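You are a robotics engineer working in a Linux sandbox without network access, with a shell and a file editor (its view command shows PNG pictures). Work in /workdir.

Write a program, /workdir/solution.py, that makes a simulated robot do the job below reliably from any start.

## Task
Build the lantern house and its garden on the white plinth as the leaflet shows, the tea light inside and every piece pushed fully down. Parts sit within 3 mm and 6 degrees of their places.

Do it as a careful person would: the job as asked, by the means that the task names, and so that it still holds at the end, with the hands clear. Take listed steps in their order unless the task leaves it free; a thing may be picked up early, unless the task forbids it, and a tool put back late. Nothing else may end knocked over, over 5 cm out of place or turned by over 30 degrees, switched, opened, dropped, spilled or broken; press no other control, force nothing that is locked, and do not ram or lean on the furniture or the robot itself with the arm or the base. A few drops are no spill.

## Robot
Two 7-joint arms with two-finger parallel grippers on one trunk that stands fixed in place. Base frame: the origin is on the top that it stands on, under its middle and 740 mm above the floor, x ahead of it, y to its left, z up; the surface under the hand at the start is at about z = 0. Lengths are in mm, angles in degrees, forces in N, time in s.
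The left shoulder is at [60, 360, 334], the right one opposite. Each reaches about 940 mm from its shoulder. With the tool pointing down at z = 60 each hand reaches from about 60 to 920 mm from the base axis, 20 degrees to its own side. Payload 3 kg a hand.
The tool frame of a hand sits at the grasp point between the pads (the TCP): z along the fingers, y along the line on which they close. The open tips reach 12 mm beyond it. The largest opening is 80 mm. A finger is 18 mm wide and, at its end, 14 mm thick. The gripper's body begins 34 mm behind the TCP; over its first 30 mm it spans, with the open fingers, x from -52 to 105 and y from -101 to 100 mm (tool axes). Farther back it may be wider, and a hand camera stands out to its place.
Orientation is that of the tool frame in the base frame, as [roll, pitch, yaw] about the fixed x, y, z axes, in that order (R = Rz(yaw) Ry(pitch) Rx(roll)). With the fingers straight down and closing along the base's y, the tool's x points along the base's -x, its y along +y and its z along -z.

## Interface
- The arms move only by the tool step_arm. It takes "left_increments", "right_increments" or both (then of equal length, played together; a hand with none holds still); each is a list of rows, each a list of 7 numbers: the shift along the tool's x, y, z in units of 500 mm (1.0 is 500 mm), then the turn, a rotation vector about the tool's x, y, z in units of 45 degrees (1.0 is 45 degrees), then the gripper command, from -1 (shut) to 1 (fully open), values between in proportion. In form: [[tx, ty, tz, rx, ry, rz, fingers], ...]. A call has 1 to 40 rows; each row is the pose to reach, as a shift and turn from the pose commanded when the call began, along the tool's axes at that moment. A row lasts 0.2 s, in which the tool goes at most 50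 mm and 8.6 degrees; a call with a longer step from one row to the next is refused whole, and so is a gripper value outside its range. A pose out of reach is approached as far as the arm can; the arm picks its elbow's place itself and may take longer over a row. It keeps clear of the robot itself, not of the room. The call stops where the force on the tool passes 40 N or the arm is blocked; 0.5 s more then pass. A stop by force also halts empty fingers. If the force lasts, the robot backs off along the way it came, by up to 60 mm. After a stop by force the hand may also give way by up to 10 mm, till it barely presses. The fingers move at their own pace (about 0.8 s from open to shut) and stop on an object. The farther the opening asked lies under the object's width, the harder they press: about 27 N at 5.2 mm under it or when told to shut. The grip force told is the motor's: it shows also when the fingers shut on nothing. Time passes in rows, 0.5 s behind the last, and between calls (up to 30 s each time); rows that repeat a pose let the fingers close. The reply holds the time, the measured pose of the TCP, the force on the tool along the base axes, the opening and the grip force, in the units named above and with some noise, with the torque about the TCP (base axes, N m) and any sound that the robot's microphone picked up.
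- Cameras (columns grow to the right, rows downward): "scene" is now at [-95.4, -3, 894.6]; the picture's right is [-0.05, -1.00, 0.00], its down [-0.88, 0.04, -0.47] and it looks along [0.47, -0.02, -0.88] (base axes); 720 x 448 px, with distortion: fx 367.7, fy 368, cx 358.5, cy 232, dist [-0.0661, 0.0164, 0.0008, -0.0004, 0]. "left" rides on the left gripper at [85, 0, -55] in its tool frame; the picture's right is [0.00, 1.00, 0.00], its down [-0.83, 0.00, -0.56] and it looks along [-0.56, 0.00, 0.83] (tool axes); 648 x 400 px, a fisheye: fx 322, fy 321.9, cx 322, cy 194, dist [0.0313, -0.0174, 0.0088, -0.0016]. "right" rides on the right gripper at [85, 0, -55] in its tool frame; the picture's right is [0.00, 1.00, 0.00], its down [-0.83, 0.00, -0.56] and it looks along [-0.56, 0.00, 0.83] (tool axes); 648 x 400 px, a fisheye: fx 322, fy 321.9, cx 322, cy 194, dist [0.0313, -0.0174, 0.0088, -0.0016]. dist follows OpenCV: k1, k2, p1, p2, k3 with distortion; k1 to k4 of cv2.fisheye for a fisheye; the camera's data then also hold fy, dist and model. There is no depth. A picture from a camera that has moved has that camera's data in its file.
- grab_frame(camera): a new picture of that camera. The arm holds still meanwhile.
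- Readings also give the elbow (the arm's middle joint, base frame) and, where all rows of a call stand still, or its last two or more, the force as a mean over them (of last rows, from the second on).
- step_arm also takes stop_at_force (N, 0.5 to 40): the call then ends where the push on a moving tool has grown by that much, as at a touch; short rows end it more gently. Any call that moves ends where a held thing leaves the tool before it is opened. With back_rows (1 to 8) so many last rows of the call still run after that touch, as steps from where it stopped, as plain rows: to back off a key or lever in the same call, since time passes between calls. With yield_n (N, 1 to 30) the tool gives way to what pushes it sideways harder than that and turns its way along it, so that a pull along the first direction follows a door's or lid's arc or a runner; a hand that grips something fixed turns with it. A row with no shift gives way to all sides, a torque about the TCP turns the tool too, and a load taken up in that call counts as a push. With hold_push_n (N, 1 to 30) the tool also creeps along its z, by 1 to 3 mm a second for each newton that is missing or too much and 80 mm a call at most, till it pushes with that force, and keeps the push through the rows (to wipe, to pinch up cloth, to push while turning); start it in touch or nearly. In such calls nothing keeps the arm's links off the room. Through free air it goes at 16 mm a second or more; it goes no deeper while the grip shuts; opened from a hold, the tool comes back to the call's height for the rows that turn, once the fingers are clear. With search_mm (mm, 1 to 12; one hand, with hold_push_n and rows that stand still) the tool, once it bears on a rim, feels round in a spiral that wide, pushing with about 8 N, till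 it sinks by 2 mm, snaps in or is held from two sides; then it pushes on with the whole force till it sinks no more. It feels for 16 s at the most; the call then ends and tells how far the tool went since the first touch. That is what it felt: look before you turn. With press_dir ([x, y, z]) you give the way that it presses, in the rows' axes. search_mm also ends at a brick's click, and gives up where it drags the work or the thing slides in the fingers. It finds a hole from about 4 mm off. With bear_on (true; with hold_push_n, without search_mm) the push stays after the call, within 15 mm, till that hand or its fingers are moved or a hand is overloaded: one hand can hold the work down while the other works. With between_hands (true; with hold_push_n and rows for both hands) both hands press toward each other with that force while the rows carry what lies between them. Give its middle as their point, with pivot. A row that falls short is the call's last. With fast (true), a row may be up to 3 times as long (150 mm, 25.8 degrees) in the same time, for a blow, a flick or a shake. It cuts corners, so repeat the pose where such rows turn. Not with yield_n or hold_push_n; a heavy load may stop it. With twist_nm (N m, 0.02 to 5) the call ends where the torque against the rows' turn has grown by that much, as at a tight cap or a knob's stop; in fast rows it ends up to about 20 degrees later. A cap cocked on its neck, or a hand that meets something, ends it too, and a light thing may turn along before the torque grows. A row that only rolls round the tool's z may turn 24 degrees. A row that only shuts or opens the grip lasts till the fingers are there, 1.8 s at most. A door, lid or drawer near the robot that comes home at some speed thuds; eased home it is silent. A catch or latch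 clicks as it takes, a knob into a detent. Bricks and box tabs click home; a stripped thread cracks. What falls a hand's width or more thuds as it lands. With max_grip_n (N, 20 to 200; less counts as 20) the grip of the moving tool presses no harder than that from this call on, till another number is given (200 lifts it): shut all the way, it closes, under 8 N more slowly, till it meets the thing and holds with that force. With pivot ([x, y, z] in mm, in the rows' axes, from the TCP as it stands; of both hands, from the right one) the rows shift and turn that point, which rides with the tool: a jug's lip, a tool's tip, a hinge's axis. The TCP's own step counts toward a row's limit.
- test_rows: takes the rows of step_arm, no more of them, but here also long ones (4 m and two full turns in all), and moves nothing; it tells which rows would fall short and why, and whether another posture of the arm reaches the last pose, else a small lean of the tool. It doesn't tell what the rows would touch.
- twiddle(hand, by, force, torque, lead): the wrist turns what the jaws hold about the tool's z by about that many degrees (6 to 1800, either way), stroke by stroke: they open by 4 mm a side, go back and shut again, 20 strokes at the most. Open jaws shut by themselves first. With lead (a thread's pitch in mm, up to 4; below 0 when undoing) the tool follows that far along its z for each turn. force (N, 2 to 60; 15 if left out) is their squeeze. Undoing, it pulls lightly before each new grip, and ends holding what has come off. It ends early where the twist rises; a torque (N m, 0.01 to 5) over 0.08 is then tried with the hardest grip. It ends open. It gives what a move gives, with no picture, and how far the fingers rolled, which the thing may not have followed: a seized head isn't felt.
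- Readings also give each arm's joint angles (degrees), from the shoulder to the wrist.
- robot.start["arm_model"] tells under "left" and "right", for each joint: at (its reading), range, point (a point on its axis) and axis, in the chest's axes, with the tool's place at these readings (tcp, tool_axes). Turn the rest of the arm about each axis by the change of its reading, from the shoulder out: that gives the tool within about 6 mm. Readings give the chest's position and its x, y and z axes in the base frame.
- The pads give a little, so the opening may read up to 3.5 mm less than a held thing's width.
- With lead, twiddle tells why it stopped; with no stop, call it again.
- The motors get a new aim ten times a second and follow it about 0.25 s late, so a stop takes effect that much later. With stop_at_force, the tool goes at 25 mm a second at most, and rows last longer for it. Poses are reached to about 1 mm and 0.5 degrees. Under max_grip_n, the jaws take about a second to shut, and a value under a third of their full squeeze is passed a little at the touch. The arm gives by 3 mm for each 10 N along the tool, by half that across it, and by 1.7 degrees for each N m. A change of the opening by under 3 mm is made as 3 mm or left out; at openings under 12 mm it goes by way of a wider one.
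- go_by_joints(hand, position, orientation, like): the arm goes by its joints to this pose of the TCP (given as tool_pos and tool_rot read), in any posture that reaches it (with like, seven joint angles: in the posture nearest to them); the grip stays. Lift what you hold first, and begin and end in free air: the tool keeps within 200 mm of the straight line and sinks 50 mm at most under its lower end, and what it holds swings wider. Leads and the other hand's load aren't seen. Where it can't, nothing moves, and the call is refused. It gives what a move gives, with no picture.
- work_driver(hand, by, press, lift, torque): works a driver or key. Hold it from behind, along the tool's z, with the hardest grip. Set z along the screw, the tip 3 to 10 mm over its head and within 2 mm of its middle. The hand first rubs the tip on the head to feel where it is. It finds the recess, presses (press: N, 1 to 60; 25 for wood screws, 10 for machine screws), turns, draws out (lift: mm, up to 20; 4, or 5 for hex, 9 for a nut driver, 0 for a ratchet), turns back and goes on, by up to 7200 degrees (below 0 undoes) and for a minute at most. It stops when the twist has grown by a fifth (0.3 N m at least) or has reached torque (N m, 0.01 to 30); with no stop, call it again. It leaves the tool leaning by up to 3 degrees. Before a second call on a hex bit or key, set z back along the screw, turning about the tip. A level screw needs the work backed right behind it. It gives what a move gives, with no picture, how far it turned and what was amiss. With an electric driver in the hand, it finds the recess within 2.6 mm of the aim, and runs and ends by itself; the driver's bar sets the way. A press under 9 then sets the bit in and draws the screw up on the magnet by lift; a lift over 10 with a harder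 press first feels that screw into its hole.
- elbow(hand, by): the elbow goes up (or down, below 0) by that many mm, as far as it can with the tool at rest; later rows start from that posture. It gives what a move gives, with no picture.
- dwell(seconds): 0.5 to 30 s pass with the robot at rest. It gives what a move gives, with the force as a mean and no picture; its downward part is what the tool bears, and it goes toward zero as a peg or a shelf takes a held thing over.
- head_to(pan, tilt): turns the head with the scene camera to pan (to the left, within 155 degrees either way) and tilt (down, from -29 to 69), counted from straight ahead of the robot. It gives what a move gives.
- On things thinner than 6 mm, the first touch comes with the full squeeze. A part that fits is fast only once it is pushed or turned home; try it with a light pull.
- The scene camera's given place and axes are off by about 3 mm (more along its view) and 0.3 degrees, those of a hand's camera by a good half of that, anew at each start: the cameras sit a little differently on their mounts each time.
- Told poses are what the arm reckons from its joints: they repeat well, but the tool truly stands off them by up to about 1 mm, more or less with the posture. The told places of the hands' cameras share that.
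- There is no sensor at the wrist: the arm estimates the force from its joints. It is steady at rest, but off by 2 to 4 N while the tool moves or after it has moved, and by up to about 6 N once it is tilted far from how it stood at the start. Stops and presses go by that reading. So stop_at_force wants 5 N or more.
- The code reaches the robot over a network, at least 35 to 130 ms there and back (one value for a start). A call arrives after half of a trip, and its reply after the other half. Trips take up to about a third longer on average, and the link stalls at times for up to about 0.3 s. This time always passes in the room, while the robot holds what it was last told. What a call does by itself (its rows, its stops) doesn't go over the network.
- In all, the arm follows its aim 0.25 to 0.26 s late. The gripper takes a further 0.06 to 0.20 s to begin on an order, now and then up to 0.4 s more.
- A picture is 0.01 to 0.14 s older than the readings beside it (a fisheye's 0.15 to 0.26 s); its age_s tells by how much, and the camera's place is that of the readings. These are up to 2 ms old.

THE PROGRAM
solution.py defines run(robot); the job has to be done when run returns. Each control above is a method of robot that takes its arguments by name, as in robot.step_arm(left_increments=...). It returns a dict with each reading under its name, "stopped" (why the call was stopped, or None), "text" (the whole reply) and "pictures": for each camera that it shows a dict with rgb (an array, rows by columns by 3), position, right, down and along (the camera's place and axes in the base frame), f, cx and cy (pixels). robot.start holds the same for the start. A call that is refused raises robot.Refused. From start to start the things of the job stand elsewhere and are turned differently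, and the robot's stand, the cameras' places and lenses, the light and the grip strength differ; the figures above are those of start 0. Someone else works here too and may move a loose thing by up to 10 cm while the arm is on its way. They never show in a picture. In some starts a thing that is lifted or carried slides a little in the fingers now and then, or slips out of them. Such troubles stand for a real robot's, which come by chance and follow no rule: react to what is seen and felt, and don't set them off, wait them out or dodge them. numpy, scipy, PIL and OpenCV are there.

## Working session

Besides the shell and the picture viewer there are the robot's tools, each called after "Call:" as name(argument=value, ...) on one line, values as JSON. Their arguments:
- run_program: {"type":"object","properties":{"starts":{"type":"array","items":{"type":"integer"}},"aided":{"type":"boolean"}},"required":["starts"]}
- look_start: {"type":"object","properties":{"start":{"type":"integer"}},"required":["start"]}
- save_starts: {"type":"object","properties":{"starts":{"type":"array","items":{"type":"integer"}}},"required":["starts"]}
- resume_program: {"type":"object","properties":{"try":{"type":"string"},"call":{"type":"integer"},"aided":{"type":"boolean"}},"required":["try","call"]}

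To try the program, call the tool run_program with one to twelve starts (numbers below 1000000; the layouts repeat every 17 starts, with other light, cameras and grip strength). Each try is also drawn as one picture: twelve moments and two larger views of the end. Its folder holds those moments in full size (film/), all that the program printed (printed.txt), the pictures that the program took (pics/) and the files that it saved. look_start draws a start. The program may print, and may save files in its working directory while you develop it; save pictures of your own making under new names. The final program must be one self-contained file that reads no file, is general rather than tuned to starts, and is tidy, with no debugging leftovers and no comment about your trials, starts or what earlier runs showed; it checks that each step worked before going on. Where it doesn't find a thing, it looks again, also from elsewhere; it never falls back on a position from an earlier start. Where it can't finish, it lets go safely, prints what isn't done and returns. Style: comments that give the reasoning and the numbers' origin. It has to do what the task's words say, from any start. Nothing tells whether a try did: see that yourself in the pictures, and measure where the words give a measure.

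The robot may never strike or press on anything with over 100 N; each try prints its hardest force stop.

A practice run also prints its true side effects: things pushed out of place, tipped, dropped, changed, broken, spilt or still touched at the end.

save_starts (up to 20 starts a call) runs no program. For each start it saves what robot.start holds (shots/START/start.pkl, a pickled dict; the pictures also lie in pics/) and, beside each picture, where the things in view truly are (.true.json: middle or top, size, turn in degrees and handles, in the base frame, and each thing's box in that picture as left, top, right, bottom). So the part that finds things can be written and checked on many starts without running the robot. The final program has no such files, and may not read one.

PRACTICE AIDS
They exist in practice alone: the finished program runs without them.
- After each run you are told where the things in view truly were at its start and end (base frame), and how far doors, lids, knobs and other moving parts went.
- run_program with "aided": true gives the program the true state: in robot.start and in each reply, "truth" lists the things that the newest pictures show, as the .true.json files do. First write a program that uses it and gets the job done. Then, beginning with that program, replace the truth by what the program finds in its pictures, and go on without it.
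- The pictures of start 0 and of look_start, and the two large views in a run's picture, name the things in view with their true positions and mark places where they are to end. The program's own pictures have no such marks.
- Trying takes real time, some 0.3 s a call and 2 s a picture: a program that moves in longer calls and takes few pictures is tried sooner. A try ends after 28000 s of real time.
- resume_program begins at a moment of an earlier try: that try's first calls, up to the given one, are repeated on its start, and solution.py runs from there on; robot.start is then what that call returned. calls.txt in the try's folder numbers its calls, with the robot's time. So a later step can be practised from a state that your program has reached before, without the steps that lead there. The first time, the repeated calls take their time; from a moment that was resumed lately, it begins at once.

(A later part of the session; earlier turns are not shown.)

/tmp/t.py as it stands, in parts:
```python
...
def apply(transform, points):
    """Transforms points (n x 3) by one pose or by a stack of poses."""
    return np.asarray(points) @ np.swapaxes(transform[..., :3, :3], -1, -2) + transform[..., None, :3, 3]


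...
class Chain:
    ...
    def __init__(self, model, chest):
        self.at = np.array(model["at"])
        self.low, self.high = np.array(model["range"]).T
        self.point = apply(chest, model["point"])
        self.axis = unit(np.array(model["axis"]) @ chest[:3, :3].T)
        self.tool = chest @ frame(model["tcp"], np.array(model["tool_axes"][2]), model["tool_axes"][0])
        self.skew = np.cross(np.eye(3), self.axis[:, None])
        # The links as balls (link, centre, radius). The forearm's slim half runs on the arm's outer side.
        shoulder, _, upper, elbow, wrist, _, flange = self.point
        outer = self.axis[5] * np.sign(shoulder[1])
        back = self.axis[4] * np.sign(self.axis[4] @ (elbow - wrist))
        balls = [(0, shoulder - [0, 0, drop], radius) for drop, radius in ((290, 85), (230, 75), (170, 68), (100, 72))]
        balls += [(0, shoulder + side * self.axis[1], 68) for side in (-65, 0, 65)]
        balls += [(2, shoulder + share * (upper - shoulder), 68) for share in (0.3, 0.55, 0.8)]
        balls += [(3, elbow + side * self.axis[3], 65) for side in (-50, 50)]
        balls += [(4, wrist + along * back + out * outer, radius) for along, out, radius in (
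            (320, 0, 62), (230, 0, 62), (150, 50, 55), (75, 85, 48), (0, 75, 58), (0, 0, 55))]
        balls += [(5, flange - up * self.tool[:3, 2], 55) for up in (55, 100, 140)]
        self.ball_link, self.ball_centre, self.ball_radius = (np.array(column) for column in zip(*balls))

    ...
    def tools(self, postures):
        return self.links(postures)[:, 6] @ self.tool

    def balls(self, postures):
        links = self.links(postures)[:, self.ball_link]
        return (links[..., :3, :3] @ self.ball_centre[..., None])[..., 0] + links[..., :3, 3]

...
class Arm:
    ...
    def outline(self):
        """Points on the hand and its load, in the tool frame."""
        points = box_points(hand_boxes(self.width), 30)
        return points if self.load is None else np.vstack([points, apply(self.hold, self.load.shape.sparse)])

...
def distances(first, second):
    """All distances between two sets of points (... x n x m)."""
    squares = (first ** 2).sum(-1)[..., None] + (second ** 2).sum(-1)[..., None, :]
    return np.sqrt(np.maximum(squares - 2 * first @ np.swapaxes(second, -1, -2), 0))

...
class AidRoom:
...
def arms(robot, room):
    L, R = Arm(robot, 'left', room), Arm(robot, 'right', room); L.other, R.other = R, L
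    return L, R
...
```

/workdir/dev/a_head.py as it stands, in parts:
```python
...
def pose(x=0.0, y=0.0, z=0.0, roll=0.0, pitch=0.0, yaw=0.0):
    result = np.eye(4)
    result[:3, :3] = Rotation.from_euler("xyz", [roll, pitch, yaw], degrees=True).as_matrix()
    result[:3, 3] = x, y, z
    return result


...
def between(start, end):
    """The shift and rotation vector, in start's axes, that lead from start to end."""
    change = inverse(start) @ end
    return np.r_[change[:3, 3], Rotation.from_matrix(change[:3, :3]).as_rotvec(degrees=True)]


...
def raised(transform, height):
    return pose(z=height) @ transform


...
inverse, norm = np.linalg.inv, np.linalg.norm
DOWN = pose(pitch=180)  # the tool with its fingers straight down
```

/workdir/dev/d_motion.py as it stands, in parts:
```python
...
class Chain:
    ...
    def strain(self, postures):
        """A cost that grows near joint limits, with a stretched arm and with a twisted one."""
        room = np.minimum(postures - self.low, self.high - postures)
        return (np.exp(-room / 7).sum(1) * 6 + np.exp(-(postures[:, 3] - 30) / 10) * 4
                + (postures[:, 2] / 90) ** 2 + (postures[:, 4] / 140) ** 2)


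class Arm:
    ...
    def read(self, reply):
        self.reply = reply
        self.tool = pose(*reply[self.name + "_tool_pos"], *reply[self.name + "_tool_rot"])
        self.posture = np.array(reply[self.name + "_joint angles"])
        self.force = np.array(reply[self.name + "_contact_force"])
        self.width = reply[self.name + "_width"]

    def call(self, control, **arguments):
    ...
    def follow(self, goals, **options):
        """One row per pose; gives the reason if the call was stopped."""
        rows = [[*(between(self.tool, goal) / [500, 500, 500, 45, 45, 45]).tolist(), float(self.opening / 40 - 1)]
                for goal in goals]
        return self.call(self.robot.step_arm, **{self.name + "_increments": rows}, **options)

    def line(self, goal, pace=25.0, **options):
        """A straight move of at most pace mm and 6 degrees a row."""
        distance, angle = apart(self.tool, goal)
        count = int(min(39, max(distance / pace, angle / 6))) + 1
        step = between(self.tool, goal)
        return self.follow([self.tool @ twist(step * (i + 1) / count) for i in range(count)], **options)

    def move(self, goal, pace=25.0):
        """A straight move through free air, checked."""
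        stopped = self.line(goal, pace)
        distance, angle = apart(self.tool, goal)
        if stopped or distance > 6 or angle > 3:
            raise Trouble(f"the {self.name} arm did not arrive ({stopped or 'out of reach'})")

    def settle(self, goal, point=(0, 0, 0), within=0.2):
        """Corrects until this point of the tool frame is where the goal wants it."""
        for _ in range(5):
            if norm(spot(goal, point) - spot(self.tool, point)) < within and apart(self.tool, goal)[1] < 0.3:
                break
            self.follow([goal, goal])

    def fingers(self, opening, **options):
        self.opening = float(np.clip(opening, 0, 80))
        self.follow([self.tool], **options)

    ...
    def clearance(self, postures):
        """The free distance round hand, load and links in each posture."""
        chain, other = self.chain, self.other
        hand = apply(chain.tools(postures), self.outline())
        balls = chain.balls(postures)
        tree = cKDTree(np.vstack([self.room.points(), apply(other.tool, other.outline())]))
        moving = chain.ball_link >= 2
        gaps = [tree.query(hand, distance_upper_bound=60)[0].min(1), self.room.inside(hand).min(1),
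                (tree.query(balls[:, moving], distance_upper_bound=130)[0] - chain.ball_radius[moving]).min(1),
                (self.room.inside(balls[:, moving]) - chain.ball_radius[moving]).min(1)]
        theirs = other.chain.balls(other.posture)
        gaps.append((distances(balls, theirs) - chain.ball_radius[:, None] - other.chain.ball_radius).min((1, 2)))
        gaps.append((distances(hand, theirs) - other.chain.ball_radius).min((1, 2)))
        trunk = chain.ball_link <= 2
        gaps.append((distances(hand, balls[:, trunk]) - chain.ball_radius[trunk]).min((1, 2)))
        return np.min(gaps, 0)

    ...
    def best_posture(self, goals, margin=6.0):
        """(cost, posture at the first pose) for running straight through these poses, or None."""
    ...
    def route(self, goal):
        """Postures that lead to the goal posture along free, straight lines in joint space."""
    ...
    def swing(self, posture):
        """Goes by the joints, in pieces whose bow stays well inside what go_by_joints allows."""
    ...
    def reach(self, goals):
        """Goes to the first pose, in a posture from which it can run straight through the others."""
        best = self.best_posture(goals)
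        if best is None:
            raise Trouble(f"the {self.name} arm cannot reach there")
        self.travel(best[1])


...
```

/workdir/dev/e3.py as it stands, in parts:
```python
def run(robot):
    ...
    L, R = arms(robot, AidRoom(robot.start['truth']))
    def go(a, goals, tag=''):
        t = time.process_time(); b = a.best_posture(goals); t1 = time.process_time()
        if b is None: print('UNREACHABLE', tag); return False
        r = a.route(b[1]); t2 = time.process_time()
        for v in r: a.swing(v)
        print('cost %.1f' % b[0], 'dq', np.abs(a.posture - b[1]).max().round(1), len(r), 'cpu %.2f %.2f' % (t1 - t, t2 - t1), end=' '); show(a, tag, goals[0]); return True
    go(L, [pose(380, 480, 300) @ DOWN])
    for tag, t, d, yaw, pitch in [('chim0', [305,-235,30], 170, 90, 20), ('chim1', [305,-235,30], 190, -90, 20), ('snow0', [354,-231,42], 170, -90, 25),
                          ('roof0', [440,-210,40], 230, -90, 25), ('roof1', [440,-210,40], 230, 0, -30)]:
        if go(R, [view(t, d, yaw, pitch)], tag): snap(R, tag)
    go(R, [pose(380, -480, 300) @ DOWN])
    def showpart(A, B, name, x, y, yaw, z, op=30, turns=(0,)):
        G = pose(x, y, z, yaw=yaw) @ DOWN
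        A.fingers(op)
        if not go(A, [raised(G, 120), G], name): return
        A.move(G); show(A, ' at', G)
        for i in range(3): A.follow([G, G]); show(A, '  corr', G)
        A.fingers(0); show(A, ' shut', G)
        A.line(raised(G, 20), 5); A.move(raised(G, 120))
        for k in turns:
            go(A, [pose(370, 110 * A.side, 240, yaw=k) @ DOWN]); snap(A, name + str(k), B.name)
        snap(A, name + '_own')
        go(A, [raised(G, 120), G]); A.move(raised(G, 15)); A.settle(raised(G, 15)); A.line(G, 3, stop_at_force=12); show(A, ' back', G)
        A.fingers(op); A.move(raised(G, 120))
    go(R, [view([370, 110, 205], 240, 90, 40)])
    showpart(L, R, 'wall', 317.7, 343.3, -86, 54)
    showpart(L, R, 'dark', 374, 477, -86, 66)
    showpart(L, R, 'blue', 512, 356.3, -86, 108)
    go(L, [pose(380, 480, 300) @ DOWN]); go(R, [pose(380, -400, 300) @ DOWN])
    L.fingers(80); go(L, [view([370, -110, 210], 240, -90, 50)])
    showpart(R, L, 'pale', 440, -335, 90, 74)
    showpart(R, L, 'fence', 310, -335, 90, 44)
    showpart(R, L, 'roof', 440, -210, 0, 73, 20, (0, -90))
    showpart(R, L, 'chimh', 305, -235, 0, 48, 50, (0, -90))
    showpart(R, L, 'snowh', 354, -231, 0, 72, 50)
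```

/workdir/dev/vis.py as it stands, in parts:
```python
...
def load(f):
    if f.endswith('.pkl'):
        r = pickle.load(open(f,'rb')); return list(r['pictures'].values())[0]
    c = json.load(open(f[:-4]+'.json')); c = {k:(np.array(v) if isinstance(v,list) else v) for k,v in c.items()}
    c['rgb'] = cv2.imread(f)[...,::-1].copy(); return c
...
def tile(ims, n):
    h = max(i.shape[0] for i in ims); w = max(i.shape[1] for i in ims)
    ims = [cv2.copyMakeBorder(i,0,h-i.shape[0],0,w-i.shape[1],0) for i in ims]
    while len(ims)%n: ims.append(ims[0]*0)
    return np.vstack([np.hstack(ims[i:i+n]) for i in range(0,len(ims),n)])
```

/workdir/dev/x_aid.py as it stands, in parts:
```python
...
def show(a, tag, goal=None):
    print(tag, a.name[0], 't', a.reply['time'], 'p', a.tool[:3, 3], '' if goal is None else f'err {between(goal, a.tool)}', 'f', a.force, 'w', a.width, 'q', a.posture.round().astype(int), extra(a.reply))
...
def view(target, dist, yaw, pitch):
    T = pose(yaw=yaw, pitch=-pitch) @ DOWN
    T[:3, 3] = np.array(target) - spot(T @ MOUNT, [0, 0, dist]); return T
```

```bash
cd /workdir && cat > dev/t1.py <<'EOF'
import json
class Fake:
    def __init__(s, n):
        s.start = pickle.load(open(f'shots/{n}/start.pkl', 'rb')); s.start['truth'] = json.load(open(f'shots/{n}/pics/000_scene.true.json'))['things']
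robot = Fake(5)
L, R = arms(robot, AidRoom(robot.start['truth']))
for a, tag, q in [(L,'ok',[29,-19,-52,165,-67,7,8]),(L,'no',[40,-14,-63,167,-82,-6,14]),(L,'edge',[93,15,-102,165,-140,-24,42]),(L,'ok',[70.1,-45.1,-63.4,173.8,-58.3,48.0,-27.2]),(R,'ok',[95.5,49.2,-90.0,168.7,80.4,50.0,10.4]),(R,'ok',[131.7, 67.8, -126.9, 173.7, 50.9, 71.9, -133.3]),(L,'ok',[52,18,-60,154,-138,-23,-132]),(L,'ok',[-123,-20,114,155,-132,-24,-139]),(R,'ok',[-47,13,39,155,-145,-21,48]),(L,'ok?',[71.07,23.74,-80.66,156.4,-127.65,-30.12,36.97])]:
    c = a.chain; q = np.array(q, float); b = c.balls(q)[0]; tr = c.ball_link <= 2; w = np.arange(len(b)) >= 15
    d = distances(b[w], b[tr]) - c.ball_radius[w][:, None] - c.ball_radius[tr]
    h = distances(apply(c.tools(q)[0], a.outline()), b[tr]) - c.ball_radius[tr]
    print(tag, d.min(1).round(), d.argmin(1), 'hand', h.min().round(), a.outline()[h.min(1).argmin()], h.min(0).argmin())
EOF
cat dev/a_head.py dev/d_motion.py dev/x_aid.py dev/t1.py > /tmp/t.py; python3 /tmp/t.py
```

```text
ok [157. 152.  94. 171. 155. 146.] [6 6 6 6 6 6] hand 151.0 [  62.  -62. -160.] 6
no [146. 139.  75. 135. 114. 101.] [6 6 6 6 6 6] hand 119.0 [  62.  -62. -160.] 6
edge [127. 123.  78.  28.  14.  13.] [6 6 6 6 6 6] hand 26.0 [  22. -102. -104.] 3
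ok [ 98.  91.  38. 111. 110. 117.] [6 6 6 6 6 6] hand 80.0 [  62.  -62. -160.] 6
ok [-37.  -8.  56. 120. 109. 106.] [4 4 4 4 4 4] hand 94.0 [  62.  -62. -160.] 4
ok [  7.  18.  46.  97. 110. 127.] [4 4 4 4 4 4] hand 45.0 [ -22.  102. -104.] 4
ok [202. 201. 148. 110.  96.  91.] [6 6 6 6 6 6] hand 78.0 [-22. 102. -34.] 1
ok [197. 195. 139. 108.  93.  88.] [4 4 4 4 4 4] hand 81.0 [-22. 102. -34.] 1
ok [190. 193. 160.  94.  82.  81.] [6 6 6 6 6 6] hand 82.0 [  22.  102. -104.] 3
ok? [185. 182. 125.  91.  79.  77.] [6 6 6 6 6 6] hand 81.0 [  62.  -62. -160.] 6
```

```bash
cd /workdir && python3 - <<'EOF'
s=open('dev/d_motion.py').read()
s=s.replace("""+ (postures[:, 2] / 90) ** 2 + (postures[:, 4] / 140) ** 2)""","""+ np.clip((18 - postures[:, 5]) / 5, 0, 5) + (postures[:, 2] / 90) ** 2 + (postures[:, 4] / 140) ** 2)""")
s=s.replace("""        gaps.append((distances(hand, balls[:, trunk]) - chain.ball_radius[trunk]).min((1, 2)))
""","""        gaps.append((distances(hand, balls[:, trunk]) - chain.ball_radius[trunk]).min((1, 2)) - 25)
        gaps.append((distances(balls[:, -4:], balls[:, trunk]) - chain.ball_radius[trunk]).min((1, 2)) - 70)
""")
open('dev/d_motion.py','w').write(s)
s=open('dev/e3.py').read()
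a=s.index("    for tag, t, d, yaw"); b=s.index("    go(R, [pose(380, -480, 300)")
s=s[:a]+s[b:]
s=s.replace("raised(G, 120)","raised(G, 60)").replace("'wall', 317.7, 343.3","'wall', 382.6, 347.8").replace("'dark', 374, 477","'dark', 438.7, 481.7").replace("'fence', 310","'fence', 370")
s=s.replace("    showpart(R, L, 'chimh', 305, -235, 0, 48, 50, (0, -90))\n","")+"    showpart(R, L, 'chimh', 305, -235, 0, 48, 50, (0, -90))\n"
open('dev/e3.py','w').write(s)
EOF
cat dev/a_head.py dev/d_motion.py dev/x_aid.py dev/e3.py > solution.py
```

```text
(no output)
```

Call:
run_program(starts=[5], aided=true)

```text
start 5: the program crashed; ended at 14 s after 6 calls; force stops 1, the hardest at 54 N; side effects: lh front is still touched; picture: runs/008_start5/film.png
truly, at the start (base frame, mm): house plinth middle [305.0, 58.0, 11.0], turned -161.0 degrees; battery tea light middle [228.0, 333.0, 24.0], turned 11.0 degrees; door gable middle [447.0, 352.0, 62.0], turned -86.0 degrees; window gable middle [512.0, 356.0, 62.0], turned -86.0 degrees; side wall middle [318.0, 343.0, 36.0], turned -86.0 degrees; dark fir half middle [374.0, 477.0, 47.0], turned -86.0 degrees; pale fir half middle [440.0, -335.0, 48.0], turned -90.0 degrees; picket fence middle [310.0, -335.0, 28.0], turned -90.0 degrees; side wall middle [383.0, 348.0, 36.0], turned -86.0 degrees; dark fir half middle [439.0, 482.0, 47.0], turned -86.0 degrees; pale fir half middle [500.0, -335.0, 48.0], turned -90.0 degrees; picket fence middle [370.0, -335.0, 28.0], turned -90.0 degrees; house roof middle [440.0, -210.0, 41.0], turned -90.0 degrees; brick chimney middle [305.0, -235.0, 30.0], turned -90.0 degrees; wooden snowman middle [354.0, -231.0, 42.0], turned -38.0 degrees; house leaflet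 middle [630.0, 45.0, 133.0], turned -90.0 degrees
truly, at the end (base frame, mm): house plinth middle [305.0, 58.0, 11.0], turned -161.0 degrees; battery tea light middle [228.0, 333.0, 24.0], turned 11.0 degrees; door gable middle [447.0, 352.0, 62.0], turned -86.0 degrees; window gable middle [512.0, 356.0, 62.0], turned -86.0 degrees; side wall middle [318.0, 343.0, 36.0], turned -86.0 degrees; dark fir half middle [374.0, 477.0, 47.0], turned -86.0 degrees; pale fir half middle [440.0, -335.0, 48.0], turned -90.0 degrees; picket fence middle [310.0, -335.0, 28.0], turned -90.0 degrees; side wall middle [383.0, 348.0, 36.0], turned -86.0 degrees; dark fir half middle [439.0, 482.0, 47.0], turned -86.0 degrees; pale fir half middle [500.0, -335.0, 48.0], turned -90.0 degrees; picket fence middle [370.0, -335.0, 28.0], turned -90.0 degrees; house roof middle [440.0, -210.0, 41.0], turned -90.0 degrees; brick chimney middle [305.0, -235.0, 30.0], turned -90.0 degrees; wooden snowman middle [354.0, -231.0, 42.0], turned -38.0 degrees; parts board middle [384.0, 403.0, 10.0], turned -86.0 degrees
Traceback (most recent call last):
  File "solution.py", line 440, in run
    showpart(L, R, 'wall', 382.6, 347.8, -86, 54)
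    ~~~~~~~~^^^^^^^^^^^^^^^^^^^^^^^^^^^^^^^^^^^^^
  File "solution.py", line 430, in showpart
    A.move(G); show(A, ' at', G)
    ~~~~~~^^^
  File "solution.py", line 250, in move
    raise Trouble(f"the {self.name} arm did not arrive ({stopped or 'out of reach'})")
<run_path>.Trouble: the left arm did not arrive (stopped in row 3 (left hand): the force on the tool passed its limit at 54 N (the readings are from after the stop); the commanded pose is now the measured one)
```

```bash
cd /workdir; grep -E "back|shut|UNRE" runs/008*/log.txt | cut -c1-330 | head -70; grep -E "corr| at " runs/008*/log.txt | cut -c1-90 | head -16
```

```text
(no output)
```

```bash
cd /workdir; python3 - <<'EOF'
import sys; sys.path.insert(0,'dev')
from vis import *
d='runs/005_start5/'
ims=[load(d+n+'.pkl')['rgb'][::-1,::-1,::-1][60:340,170:480] for n in ['chim0','chim1','snow0','roof0','roof1']]
ims=[cv2.resize((255*(i/255)**0.7).astype(np.uint8),None,fx=2,fy=2,interpolation=cv2.INTER_CUBIC) for i in ims]
cv2.imwrite('pics/a.png',tile(ims,3))
EOF
```

```text
(no output)
```

View /workdir/pics/a.png

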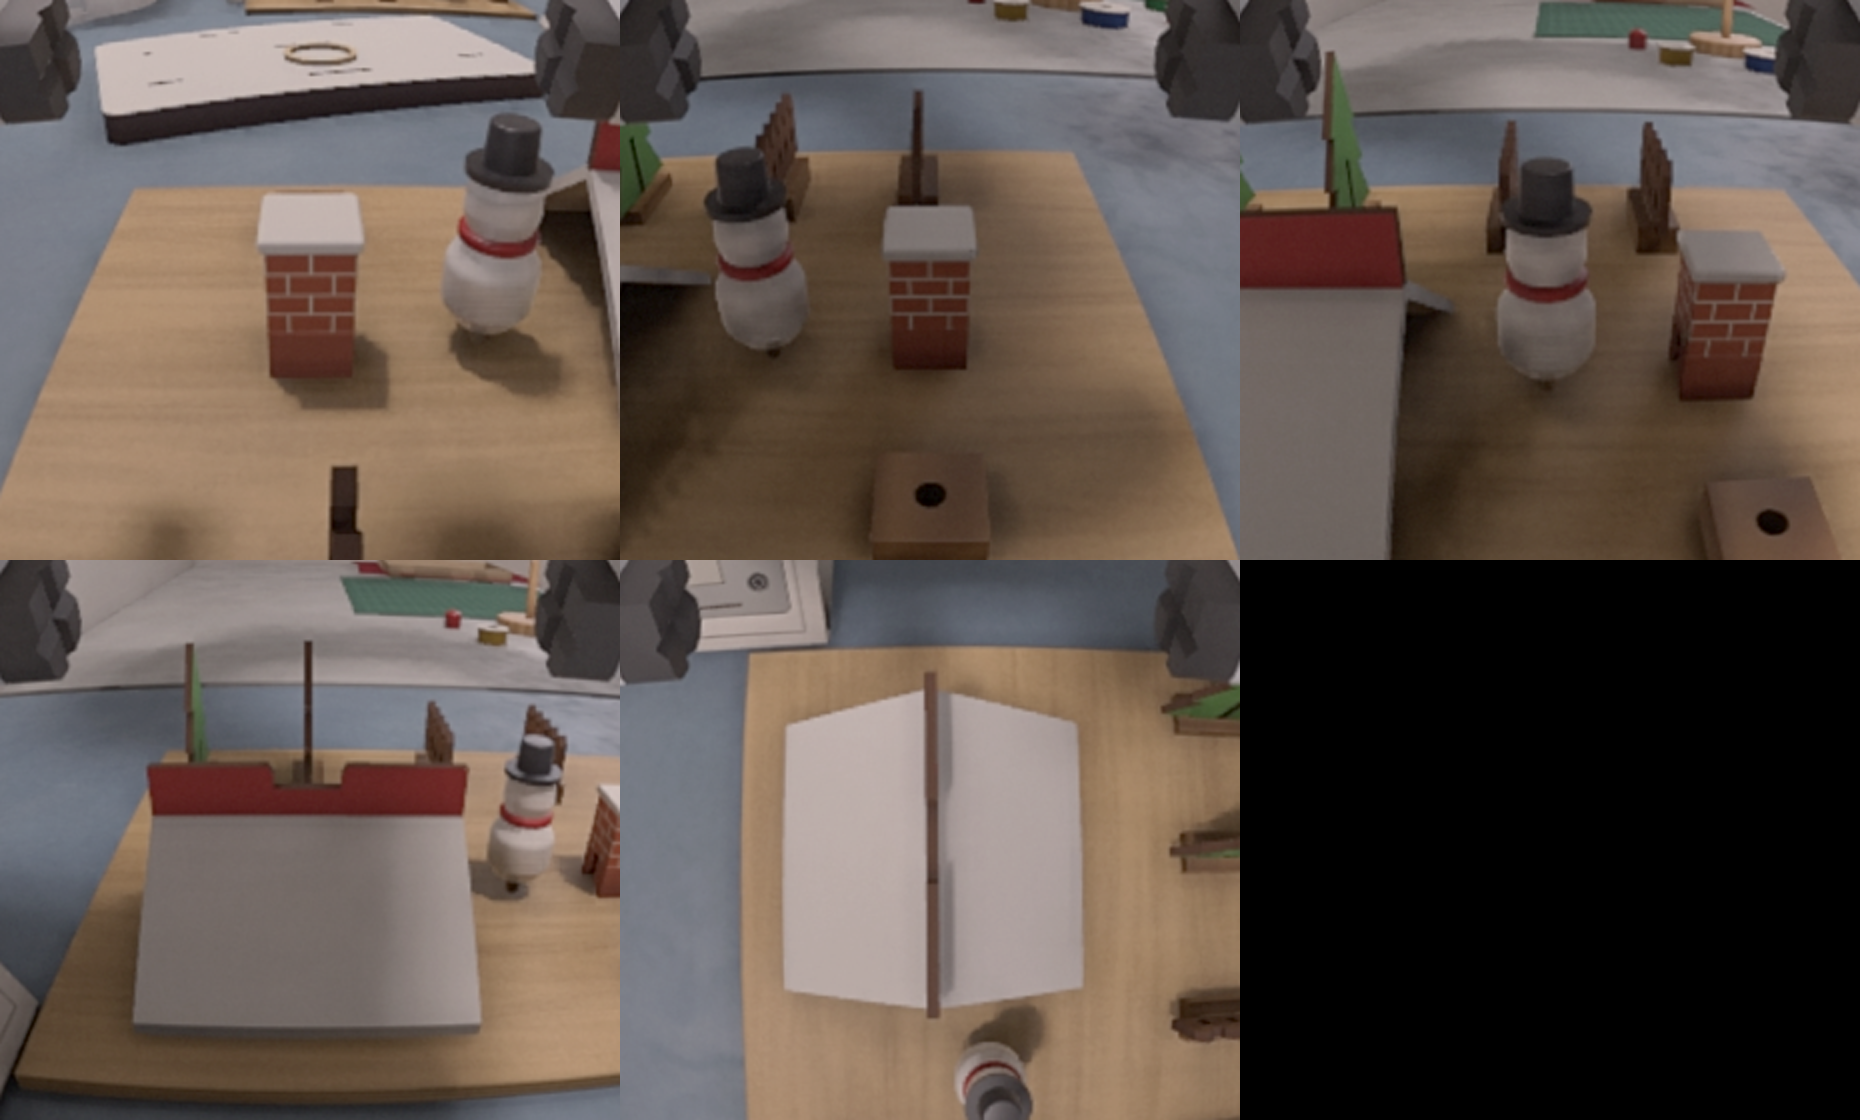

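```bash
cd /workdir && cat > dev/e5.py <<'EOF'
def run(robot):
    sys.stdout = open('log.txt', 'w')
    truth = robot.start['truth']
    room = AidRoom(truth + [dict(name='h', centre=[373, 34, 80], size=[130, 110, 160], yaw=-86)])
    L, R = arms(robot, room)
    P = pose(352, 33, 0, yaw=-86)
    def go(a, goals):
        a.reach(goals)
    go(L, [pose(380, 480, 300) @ DOWN]); go(R, [pose(380, -480, 300) @ DOWN])
    def part(A, B, name, x, y, yaw, z, seat, depth, op=30, turns=(0,), search=3, push=15):
        print('=====', name)
        G = pose(x, y, z + 8, yaw=yaw) @ DOWN
        A.fingers(op); go(A, [raised(G, 60), G]); A.move(raised(G, 30)); A.settle(raised(G, 30)); A.line(G, 10, stop_at_force=10); A.settle(G); show(A, ' at', G)
        A.fingers(0); show(A, ' shut', G)
        A.line(raised(G, 20), 5); A.move(raised(G, 75))
        for k in turns:
            go(A, [pose(370, 110 * A.side, 290, yaw=k) @ DOWN]); snap(A, name + str(k), B.name)
        opts = [P @ seat @ pose(z=z, yaw=k) @ DOWN for k in (0, 180)]
        S = max(opts, key=lambda T: -T[0, 0] + 0.5 * A.side * T[1, 0])
        H = S.copy(); H[2, 3] = 280
        go(A, [H, S]); A.move(raised(S, depth + 10)); A.settle(raised(S, depth + 3), (0, 0, z)); show(A, ' hover', S); snap(A, name + '_hover')
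        A.line(S, 2, stop_at_force=6); show(A, ' touch', S)
        if search: A.follow([A.tool] * 3, hold_push_n=push, search_mm=search); show(A, ' search', S)
        A.follow([A.tool] * 8, hold_push_n=push); show(A, ' push', S)
        snap(A, name + '_in')
        A.line(raised(A.tool, push * 0.3), 2); show(A, ' relax', S)
        A.fingers(op if op > 30 else 16); A.move(raised(A.tool, 60)); rep = snap(A, name + '_after')
        print([(t['name'], t['centre'], t['yaw'], t['tilt'], t['foot_top_z']) for t in rep['truth'] if norm(np.array(t['centre'][:2]) - S[:2, 3]) < 12 or 'plinth' in t['name']])
        A.move(H)
    go(R, [view([370, 110, 255], 240, 90, 40)])
    def left(*a, **k):
        pass
    class Shy:
        pass
    # observer steps aside after each picture
    import builtins
    global snap
    snap0 = snap
    def snap(a, tag, cam=None):
        if cam:
            B = a.other; B.fingers(80); go(B, [view([370, 110 * a.side, 262], 235, 90 * a.side, 48)])
        r = snap0(a, tag, cam)
        if cam: go(B, [pose(380, 480 * B.side, 300) @ DOWN])
        return r
    go(R, [pose(380, -480, 300) @ DOWN])
    part(L, R, 'door', 440, 295, -90, 88, pose(0, -15, 6), 12, turns=())
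    part(L, R, 'blue', 505, 295, -90, 88, pose(0, 57, 6), 12)
    part(L, R, 'wall', 375, 295, -90, 52, pose(40, 21, 18, yaw=90), 70)
    go(L, [pose(380, 480, 300) @ DOWN])
    part(R, L, 'roof', 440, -210, 0, 62, pose(0, 21, 72, yaw=90), 25, 20, (0, -90), 0, 6)
    part(R, L, 'chim', 347, -217, 100, 40, pose(0, 21, 111), 25, 45, (0, -90), 0, 10)
    go(R, [pose(380, -480, 300) @ DOWN])
    part(L, R, 'dark', 440, 425, -90, 54, pose(102, 39, 6), 12)
    go(L, [pose(380, 480, 300) @ DOWN])
    G = pose(440, -335, 78, yaw=90) @ DOWN
    for name, x, y, z, op in [('pale', 440, -335, 80, 30), ('snow', 346, -161, 74, 50), ('fence', 370, -335, 48, 30)]:
        G = pose(x, y, z, yaw=90) @ DOWN
        R.fingers(op); go(R, [raised(G, 60), G]); R.settle(raised(G, 60)); R.line(G, 10, stop_at_force=10); R.fingers(0); show(R, name); R.move(raised(G, 70))
        go(R, [pose(370, -110, 290) @ DOWN]); snap(R, name + '0', 'left')
        D = pose({'pale': 560, 'snow': 480, 'fence': 400}[name], -500, z + 40) @ DOWN
        go(R, [D]); R.fingers(80); R.move(raised(D, 60)); snap(R, name + '_drop'); show(R, 'dropped')
EOF
cat dev/a_head.py dev/d_motion.py dev/x_aid.py dev/e5.py > solution.py
```

```text
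(no output)
```

Call:
run_program(starts=[8], aided=true)

```text
start 8: the program crashed; ended at 120 s after 80 calls; force stops 0; side effects: none; picture: runs/009_start8/film.png
truly, at the start (base frame, mm): house plinth middle [352.0, 33.0, 11.0], turned -86.0 degrees; battery tea light middle [274.0, 258.0, 27.0], turned 88.0 degrees; door gable middle [440.0, 295.0, 62.0], turned -90.0 degrees; window gable middle [505.0, 295.0, 62.0], turned -90.0 degrees; side wall middle [310.0, 295.0, 36.0], turned -90.0 degrees; dark fir half middle [375.0, 425.0, 47.0], turned -90.0 degrees; pale fir half middle [440.0, -335.0, 48.0], turned -90.0 degrees; picket fence middle [310.0, -335.0, 28.0], turned -90.0 degrees; side wall middle [375.0, 295.0, 36.0], turned -90.0 degrees; dark fir half middle [440.0, 425.0, 47.0], turned -90.0 degrees; pale fir half middle [500.0, -335.0, 48.0], turned -90.0 degrees; picket fence middle [370.0, -335.0, 28.0], turned -90.0 degrees; house roof middle [440.0, -210.0, 41.0], turned -90.0 degrees; brick chimney middle [347.0, -217.0, 30.0], turned 100.0 degrees; wooden snowman middle [346.0, -161.0, 42.0], turned 158.0 degrees; house leaflet middle [630.0, 45.0, 133.0], turned -90.0 degrees
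truly, at the end (base frame, mm): house plinth middle [352.0, 31.0, 11.0], turned -86.0 degrees; battery tea light middle [274.0, 258.0, 27.0], turned 88.0 degrees; door gable middle [338.0, 30.0, 60.0], turned -86.0 degrees; window gable middle [410.0, 35.0, 60.0], turned -86.0 degrees; side wall middle [310.0, 295.0, 36.0], turned -90.0 degrees; dark fir half middle [375.0, 425.0, 47.0], turned -90.0 degrees; pale fir half middle [440.0, -335.0, 48.0], turned -90.0 degrees; picket fence middle [310.0, -335.0, 28.0], turned -90.0 degrees; side wall middle [375.0, 295.0, 36.0], turned -90.0 degrees; dark fir half middle [440.0, 425.0, 47.0], turned -90.0 degrees; pale fir half middle [500.0, -335.0, 48.0], turned -90.0 degrees; picket fence middle [370.0, -335.0, 28.0], turned -90.0 degrees; house roof middle [440.0, -210.0, 41.0], turned -90.0 degrees; brick chimney middle [347.0, -217.0, 30.0], turned 100.0 degrees; wooden snowman middle [346.0, -161.0, 42.0], turned 158.0 degrees; parts board middle [380.0, 350.0, 10.0], turned -90.0 degrees
Traceback (most recent call last):
  File "solution.py", line 223, in call
    reply = control(**arguments)
Refused: it found no way there; nothing moved

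The above exception was the direct cause of the following exception:

Traceback (most recent call last):
  File "solution.py", line 462, in run
    part(L, R, 'wall', 375, 295, -90, 52, pose(40, 21, 18, yaw=90), 70)
    ~~~~^^^^^^^^^^^^^^^^^^^^^^^^^^^^^^^^^^^^^^^^^^^^^^^^^^^^^^^^^^^^^^^
  File "solution.py", line 427, in part
    A.fingers(op); go(A, [raised(G, 60), G]); A.move(raised(G, 30)); A.settle(raised(G, 30)); A.line(G, 10, stop_at_force=10); A.settle(G); show(A, ' at', G)
                   ~~^^^^^^^^^^^^^^^^^^^^^^^
  File "solution.py", line 422, in go
    a.reach(goals)
    ~~~~~~~^^^^^^^
  File "solution.py", line 379, in reach
    self.travel(best[1])
    ~~~~~~~~~~~^^^^^^^^^
  File "solution.py", line 372, in travel
    self.swing(via)
    ~~~~~~~~~~^^^^^
  File "solution.py", line 361, in swing
    self.swing(posture)
    ~~~~~~~~~~^^^^^^^^^
  File "solution.py", line 365, in swing
    stopped = self.call(self.robot.go_by_joints, hand=self.name, position=goal[:3, 3].tolist(),
  File "solution.py", line 225, in call
    raise Trouble(f"the {self.name} arm refused a move ({refusal})") from refusal
<run_path>.Trouble: the left arm refused a move (it found no way there; nothing moved)
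```

```bash
cd /workdir; sed -E 's/ q \[[^]]*\]//; s/ p \[[^]]*\]//; s/ +/ /g' runs/009*/log.txt | cut -c1-400
```

```text
===== door
 at l t 25.3 err [ 0.3 0.8 -0.2 0.3 0. 0. ] f [-0.7 0.5 0.1] w 29.8 []
 shut l t 26.4 err [ 0.3 0.8 -0.2 0.2 0. 0. ] f [-0.5 0.5 0.2] w 3.4 []
 hover l t 37.8 err [ -0.48 0.33 -14.6 -0.1 -0.1 0.1 ] f [-1.1 -0.1 0.4] w 3.4 []
 touch l t 39.2 err [ -0.79 0.51 -11.7 -0.1 -0.2 0.1 ] f [-0.3 0.8 2. ] w 3.4 ["stopped in row 4 (left hand): the force on the tool changed by as much as was asked; the commanded pose now lies on the row's line, as far along as the tool got"]
 search l t 57.4 err [-3.11 2.15 -0. -0.1 0.2 0.9 ] f [-0.7 5.1 7.2] w 3.4 ['the left tool went since the first touch: [1.5, -2.8, -0.2]']
 push l t 59.5 err [-2.9 2.07 0.2 -0.3 -0. 0.2 ] f [-2.3 6.5 15. ] w 3.4 []
 relax l t 60.8 err [-3.08 1.65 -0. -0.3 0.2 0.2 ] f [-0.8 0.4 1.9] w 3.4 []
[('house plinth', [352.0, 31.0, 11.0], -86.0, 0, [0.0, 22.0]), ('door gable', [338.0, 30.0, 60.0], -86.0, 0, [6.0, 114.0])]
===== blue
 at l t 80.5 err [ 0.1 -0.3 -0.3 0. 0.1 -0.1] f [ 1.1 -0.8 -0.2] w 30.4 []
 shut l t 81.6 err [ 0.1 -0.2 -0.3 -0.1 0.1 -0.1] f [ 1.6 -0.3 -0.2] w 3.4 []
 hover l t 103.8 err [ 0.64 -0.22 -15.7 -0.1 0.2 -0.2 ] f [-0.8 -0.8 1.3] w 3.4 []
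 touch l t 105.1 err [ -0.51 0.5 -12.1 -0.1 0.2 -0.2 ] f [-1. -0.8 2.6] w 3.4 ["stopped in row 4 (left hand): the force on the tool changed by as much as was asked; the commanded pose now lies on the row's line, as far along as the tool got"]
 search l t 109.6 err [-2.04 0.9 -0.3 -0.7 -0.3 0.4 ] f [-0.2 -0.5 2.1] w 3.4 ['the left tool went since the first touch: [0.2, -1.3, -11.6]', 'stopped in row 3 (left hand): it sank and bears again, or is held from two sides; the commanded pose is now the measured one']
 push l t 111.8 err [-2.22 1.99 -0.3 -0.6 -0.3 0.4 ] f [-4.1 3. 16.9] w 3.6 []
 relax l t 113.0 err [-2.48 1.37 -0.5 -0.7 -0.3 0.4 ] f [-1.8 -0.3 4.8] w 3.4 []
[('house plinth', [352.0, 31.0, 11.0], -86.0, 0, [0.0, 22.0]), ('window gable', [410.0, 35.0, 60.0], -86.0, 0, [6.0, 114.0])]
===== wall
```

```bash
cd /workdir && tail -4 runs/009*/calls.txt; cat > dev/e6.py <<'EOF'
def run(robot):
    sys.stdout = open('log.txt', 'w')
    import json
    truth = TRUTH
    room = AidRoom(truth + [dict(name='h', centre=[373, 34, 80], size=[130, 110, 160], yaw=-86)])
    print('arm_model' in robot.start)
    L, R = arms(robot, room)
    G = pose(375, 295, 60, yaw=-90) @ DOWN
    q0 = L.posture.copy(); print('from', q0, L.tool[:3, 3])
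    for k in range(3):
        b = L.best_posture([raised(G, 60), G]); print('to', b)
        try:
            r = L.route(b[1]); print(r)
            for v in r:
                try: L.swing(v)
                except Trouble as e:
                    print(' ', e)
                    for q in np.linspace(L.posture, v, 7)[1:]:
                        print('   try', q.round(), L.chain.tools(q)[0, :3, 3], L.clearance(q[None])); L.swing(q); print('   got', L.posture)
            break
        except Trouble as e: print(e)
    L.reach([pose(330, 60, 200, yaw=-30) @ DOWN])
    log = []
    def raw(d, n=1, hold=0):
        d = np.array(d, float)
        rows = [[*(d * min(1, (i + 1) / n) / [500, 500, 500, 45, 45, 45]), L.opening / 40 - 1] for i in range(n + hold)]
        L.call(robot.step_arm, left_increments=np.array(rows).tolist()); acc[:] += d
        print(' cmd', acc, n, hold, 'err', between(T0, L.tool) - acc, 'f', L.force)
    T0 = L.tool.copy(); acc = np.zeros(6)
    for i in range(3): raw([0] * 6)
    for i in range(5): raw([.3, 0, 0, 0, 0, 0])
    for i in range(5): raw([-.3, 0, 0, 0, 0, 0])
    for i in range(4): raw([0, .3, 0, 0, 0, 0])
    for i in range(5): raw([0, 0, 2, 0, 0, 0])
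    for i in range(2): raw([0, .3, 2, 0, 0, 0])
    for i in range(2): raw([0, 0, -4, 0, 0, 0], 2)
    raw([0] * 6, 1, 15); raw([0] * 6, 1, 15)
    for i in range(3): raw([0, 0, 10, 0, 0, 0], 3)
    raw([0] * 6, 1, 15)
EOF
(cat dev/a_head.py dev/d_motion.py dev/x_aid.py dev/e6.py; python3 -c "import json;print('TRUTH =',json.load(open('shots/8/pics/000_scene.true.json'))['things'])") > solution.py
```

```text
76 115.2 s grab_frame
77 117.1 s step_arm
78 118.1 s step_arm
79 120.0 s go_by_joints
```

Call:
resume_program(try="009_start8", call=79, aided=true)

```text
start 8: the program ran to its end; ended at 165 s after 42 calls; force stops 0; side effects: none; picture: runs/010_start8/film.png
truly, at the start (base frame, mm): house plinth middle [352.0, 33.0, 11.0], turned -86.0 degrees; battery tea light middle [274.0, 258.0, 27.0], turned 88.0 degrees; door gable middle [440.0, 295.0, 62.0], turned -90.0 degrees; window gable middle [505.0, 295.0, 62.0], turned -90.0 degrees; side wall middle [310.0, 295.0, 36.0], turned -90.0 degrees; dark fir half middle [375.0, 425.0, 47.0], turned -90.0 degrees; pale fir half middle [440.0, -335.0, 48.0], turned -90.0 degrees; picket fence middle [310.0, -335.0, 28.0], turned -90.0 degrees; side wall middle [375.0, 295.0, 36.0], turned -90.0 degrees; dark fir half middle [440.0, 425.0, 47.0], turned -90.0 degrees; pale fir half middle [500.0, -335.0, 48.0], turned -90.0 degrees; picket fence middle [370.0, -335.0, 28.0], turned -90.0 degrees; house roof middle [440.0, -210.0, 41.0], turned -90.0 degrees; brick chimney middle [347.0, -217.0, 30.0], turned 100.0 degrees; wooden snowman middle [346.0, -161.0, 42.0], turned 158.0 degrees; house leaflet middle [630.0, 45.0, 133.0], turned -90.0 degrees
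truly, at the end (base frame, mm): house plinth middle [352.0, 31.0, 11.0], turned -86.0 degrees; battery tea light middle [274.0, 258.0, 27.0], turned 88.0 degrees; door gable middle [338.0, 30.0, 60.0], turned -86.0 degrees; window gable middle [410.0, 35.0, 60.0], turned -86.0 degrees; side wall middle [310.0, 295.0, 36.0], turned -90.0 degrees; dark fir half middle [375.0, 425.0, 47.0], turned -90.0 degrees; pale fir half middle [440.0, -335.0, 48.0], turned -90.0 degrees; picket fence middle [310.0, -335.0, 28.0], turned -90.0 degrees; side wall middle [375.0, 295.0, 36.0], turned -90.0 degrees; dark fir half middle [440.0, 425.0, 47.0], turned -90.0 degrees; pale fir half middle [500.0, -335.0, 48.0], turned -90.0 degrees; picket fence middle [370.0, -335.0, 28.0], turned -90.0 degrees; house roof middle [440.0, -210.0, 41.0], turned -90.0 degrees; brick chimney middle [347.0, -217.0, 30.0], turned 100.0 degrees; wooden snowman middle [346.0, -161.0, 42.0], turned 158.0 degrees; house leaflet middle [630.0, 45.0, 133.0], turned -90.0 degrees
```

```bash
cd /workdir; sed -E 's/ +/ /g' runs/010*/log.txt | cut -c1-200
```

```text
True
from [ 61.6 -42.4 -45.1 150.2 -42.1 64. -35.7] [445.4 292.8 314.6]
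to (np.float64(3.15643190841011), array([ 80.73, -48.67, -86.56, 163.71, -73.05, 51.59, -30.21]))
[array([ 80.73, -48.67, -86.56, 163.71, -73.05, 51.59, -30.21])]
 the left arm refused a move (it found no way there; nothing moved)
 try [ 65. -43. -52. 152. -47. 62. -35.] [444.35 302.79 282.49] [137.07]
 got [ 61.9 -41.1 -49.5 152.9 -45.1 60. -36.3]
 try [ 68. -44. -59. 155. -52. 60. -34.] [439.37 308.83 249.01] [125.82]
 got [ 65.5 -42. -56.7 155.1 -50.2 57.7 -35.3]
 try [ 71. -46. -66. 157. -58. 58. -33.] [430.02 310.78 215.17] [112.85]
 got [ 68.8 -42.6 -63.8 157.5 -55.3 55.1 -34.6]
 try [ 74. -47. -73. 159. -63. 56. -32.] [416.19 308.86 181.8 ] [54.61]
 got [ 72.7 -43.2 -71.2 159.5 -60.1 53.1 -33.5]
 try [ 78. -48. -80. 161. -68. 54. -31.] [397.83 303.45 149.79] [24.84]
 got [ 76.4 -44.2 -78.3 161.8 -65.5 50.7 -32.1]
 try [ 81. -49. -87. 164. -73. 52. -30.] [375. 295. 120.] [24.52]
the left arm refused a move (it found no way there; nothing moved)
to (np.float64(3.2540501460891704), array([ 77.44, -32.95, -81.27, 165.24, -61.37, 37.77, -36.84]))
[array([ 77.44, -32.95, -81.27, 165.24, -61.37, 37.77, -36.84])]
 cmd [0. 0. 0. 0. 0. 0.] 1 0 err [-0.31 0.06 -0.9 -0. 0.1 -0.1 ] f [0.8 0.1 0.5]
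 cmd [0. 0. 0. 0. 0. 0.] 1 0 err [-0.31 0.06 -0.9 -0. 0.1 -0.1 ] f [0.9 0.1 0.5]
 cmd [0. 0. 0. 0. 0. 0.] 1 0 err [-0.31 0.06 -0.8 -0. 0.1 -0.1 ] f [0.8 0.1 0.5]
 cmd [0.3 0. 0. 0. 0. 0. ] 1 0 err [-0.61 0.06 -0.8 -0. 0.1 -0.1 ] f [0.8 0.1 0.5]
 cmd [0.6 0. 0. 0. 0. 0. ] 1 0 err [-0.91 0.06 -0.8 -0. 0.1 -0.1 ] f [0.8 0.1 0.5]
 cmd [0.9 0. 0. 0. 0. 0. ] 1 0 err [-1.21 0.06 -0.9 -0. 0.1 -0.1 ] f [0.8 0.1 0.5]
 cmd [1.2 0. 0. 0. 0. 0. ] 1 0 err [-0.88 -0.65 -0.7 -0. -0. -0.1 ] f [1.1 0.5 1.3]
 cmd [1.5 0. 0. 0. 0. 0. ] 1 0 err [-0.52 -0.1 -0.6 -0. -0. -0.1 ] f [ 1. -0.3 0.3]
 cmd [1.2 0. 0. 0. 0. 0. ] 1 0 err [-0.23 -0.33 -0.5 -0. 0.1 -0.1 ] f [ 1. -0.3 0.2]
 cmd [0.9 0. 0. 0. 0. 0. ] 1 0 err [ 0.07 -0.33 -0.5 -0. 0.1 -0.1 ] f [ 0.9 -0.3 0.2]
 cmd [0.6 0. 0. 0. 0. 0. ] 1 0 err [-0.13 0.42 -0.4 -0. 0.1 -0.1 ] f [0.3 0.4 0.1]
 cmd [0.3 0. 0. 0. 0. 0. ] 1 0 err [-0.54 -0.21 -0.5 -0. 0.1 -0.1 ] f [0.5 0.5 0.2]
 cmd [-0. 0. 0. 0. 0. 0.] 1 0 err [-0.24 -0.21 -0.6 -0. 0.1 -0.1 ] f [0.4 0.5 0.4]
 cmd [-0. 0.3 0. 0. 0. 0. ] 1 0 err [-0.24 -0.51 -0.6 -0. 0.1 -0.1 ] f [0.4 0.5 0.3]
 cmd [-0. 0.6 0. 0. 0. 0. ] 1 0 err [-0.24 -0.81 -0.6 -0. 0.1 -0.1 ] f [0.4 0.5 0.3]
 cmd [-0. 0.9 0. 0. 0. 0. ] 1 0 err [-0.47 0.29 -0.4 -0. 0.1 -0.1 ] f [-0.2 0.9 0.4]
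 cmd [-0. 1.2 0. 0. 0. 0. ] 1 0 err [-0.47 -0.01 -0.4 -0. 0.1 -0.1 ] f [-0.3 0.8 0.3]
 cmd [-0. 1.2 2. 0. 0. 0. ] 1 0 err [-0.6 -0.04 -0.2 -0. 0.1 -0.1 ] f [ 0.4 -0.1 0.9]
 cmd [-0. 1.2 4. 0. 0. 0. ] 1 0 err [-0.7 -0.21 -0.9 -0. 0.1 -0.1 ] f [0.1 0.7 0.1]
 cmd [-0. 1.2 6. 0. 0. 0. ] 1 0 err [-0.59 -0.03 -0.9 -0. 0.1 -0.1 ] f [0.6 0.4 1.5]
 cmd [-0. 1.2 8. 0. 0. 0. ] 1 0 err [-0.76 0.07 -0.5 -0. 0.1 -0.1 ] f [ 0.9 -0.4 0.8]
 cmd [-0. 1.2 10. 0. 0. 0. ] 1 0 err [-0.64 -0.11 -0.7 -0. 0.1 -0.1 ] f [ 0.3 -0.1 1.3]
 cmd [-0. 1.5 12. 0. 0. 0. ] 1 0 err [-0.5 -0.37 -0.4 -0. 0.1 -0.1 ] f [ 0.3 -0.2 0.4]
 cmd [-0. 1.8 14. 0. 0. 0. ] 1 0 err [-0.62 -0.48 -0.3 -0. 0.1 -0.1 ] f [ 0.5 -0.3 0.8]
 cmd [-0. 1.8 10. 0. 0. 0. ] 2 0 err [-0.45 -0.59 -0.6 -0. -0. -0.1 ] f [1.2 0.2 0.2]
 cmd [-0. 1.8 6. 0. 0. 0. ] 2 0 err [-0.34 -0.2 -0.7 -0. 0.1 -0.1 ] f [0.2 0.3 0.9]
 cmd [-0. 1.8 6. 0. 0. 0. ] 1 15 err [-0.34 -0.2 -0.6 -0. 0.1 -0.1 ] f [0.1 0.4 0.9]
 cmd [-0. 1.8 6. 0. 0. 0. ] 1 15 err [-0.34 -0.2 -0.6 -0. 0.1 -0.1 ] f [0.2 0.3 0.9]
 cmd [-0. 1.8 16. 0. 0. 0. ] 3 0 err [-0.91 -0.19 -0.8 -0. 0.1 -0.1 ] f [-1.8 -0.4 1.4]
 cmd [-0. 1.8 26. 0. 0. 0. ] 3 0 err [-1.04 -0.44 -0.5 -0. 0.1 -0.1 ] f [0. 1.4 0.6]
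 cmd [-0. 1.8 36. 0. 0. 0. ] 3 0 err [-0.65 0.63 -0.5 -0. 0.1 -0.1 ] f [0.8 0.1 1.3]
 cmd [-0. 1.8 36. 0. 0. 0. ] 1 15 err [-0.65 0.63 -0.6 -0. -0. -0.1 ] f [0.7 0.1 1.4]
```

```bash
cd /workdir && cat > dev/t1.py <<'EOF'
import json
class Fake:
    def __init__(s, n):
        s.start = pickle.load(open(f'shots/{n}/start.pkl', 'rb')); s.start['truth'] = json.load(open(f'shots/{n}/pics/000_scene.true.json'))['things']
robot = Fake(5)
L, R = arms(robot, AidRoom(robot.start['truth']))
for a, tag, q in [(L,'no',[81,-49,-87,164,-73,52,-30]),(L,'no',[40,-14,-63,167,-82,-6,14]),(L,'ok',[77.44,-32.95,-81.27,165.24,-61.37,37.77,-36.84]),(L,'ok',[76.4,-44.2,-78.3,161.8,-65.5,50.7,0]),(R,'ok',[120,-48,-86,158,-67,73,-178]),(L,'ok',[96,16,-105,165,-140,-25,43]),(L,'ok',[29,-19,-52,165,-67,7,8]),(L,'step',[70.1,-45.1,-63.4,173.8,-58.3,48.0,-27.2]),(R,'step',[95.5,49.2,-90.0,168.7,80.4,50.0,10.4]),(R,'step',[131.7, 67.8, -126.9, 173.7, 50.9, 71.9, -133.3])]:
    c = a.chain; q = np.array(q, float); b = c.balls(q)[0]; tr = c.ball_link <= 0; w = np.arange(len(b)) >= 14
    d = distances(b[w], b[tr]) - c.ball_radius[w][:, None] - c.ball_radius[tr]
    print(a.name, tag, d.min(1).round(), d.argmin(1))
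EOF
sed -i 's/outer = self.axis\[5\] \* np.sign(shoulder\[1\])/inner = -self.axis[5] * np.sign(shoulder[1])/; s/out \* outer/out * inner/; s/arm.s outer side/arm'"'"'s inner side/' dev/d_motion.py
cat dev/a_head.py dev/d_motion.py dev/x_aid.py dev/t1.py > /tmp/t.py; python3 /tmp/t.py
```

```text
left no [ 31.  -7.  19.  82. 144. 138. 139.] [6 6 6 6 6 6 6]
left no [ 27. -14.  12.  75. 135. 114. 101.] [6 6 6 6 6 6 6]
left ok [ 33.   2.  23.  76. 147. 141. 142.] [6 6 6 6 6 6 6]
left ok [ 45.  16.  39.  96. 159. 157. 161.] [6 6 6 6 6 6 6]
right ok [ 58.  30.  55. 115. 164. 168. 177.] [4 4 4 4 4 4 4]
left ok [51. 37. 49. 79. 26. 13. 13.] [6 6 6 6 6 6 6]
left ok [ 49.  22.  42.  94. 171. 155. 146.] [6 6 6 6 6 6 6]
left step [ 14. -15.   0.  38. 111. 110. 117.] [6 6 6 6 6 6 6]
right step [100. 130. 122.  56. 120. 109. 106.] [4 4 4 4 4 4 4]
right step [ 79.  98.  93.  46.  97. 110. 127.] [4 4 4 4 4 4 4]
```

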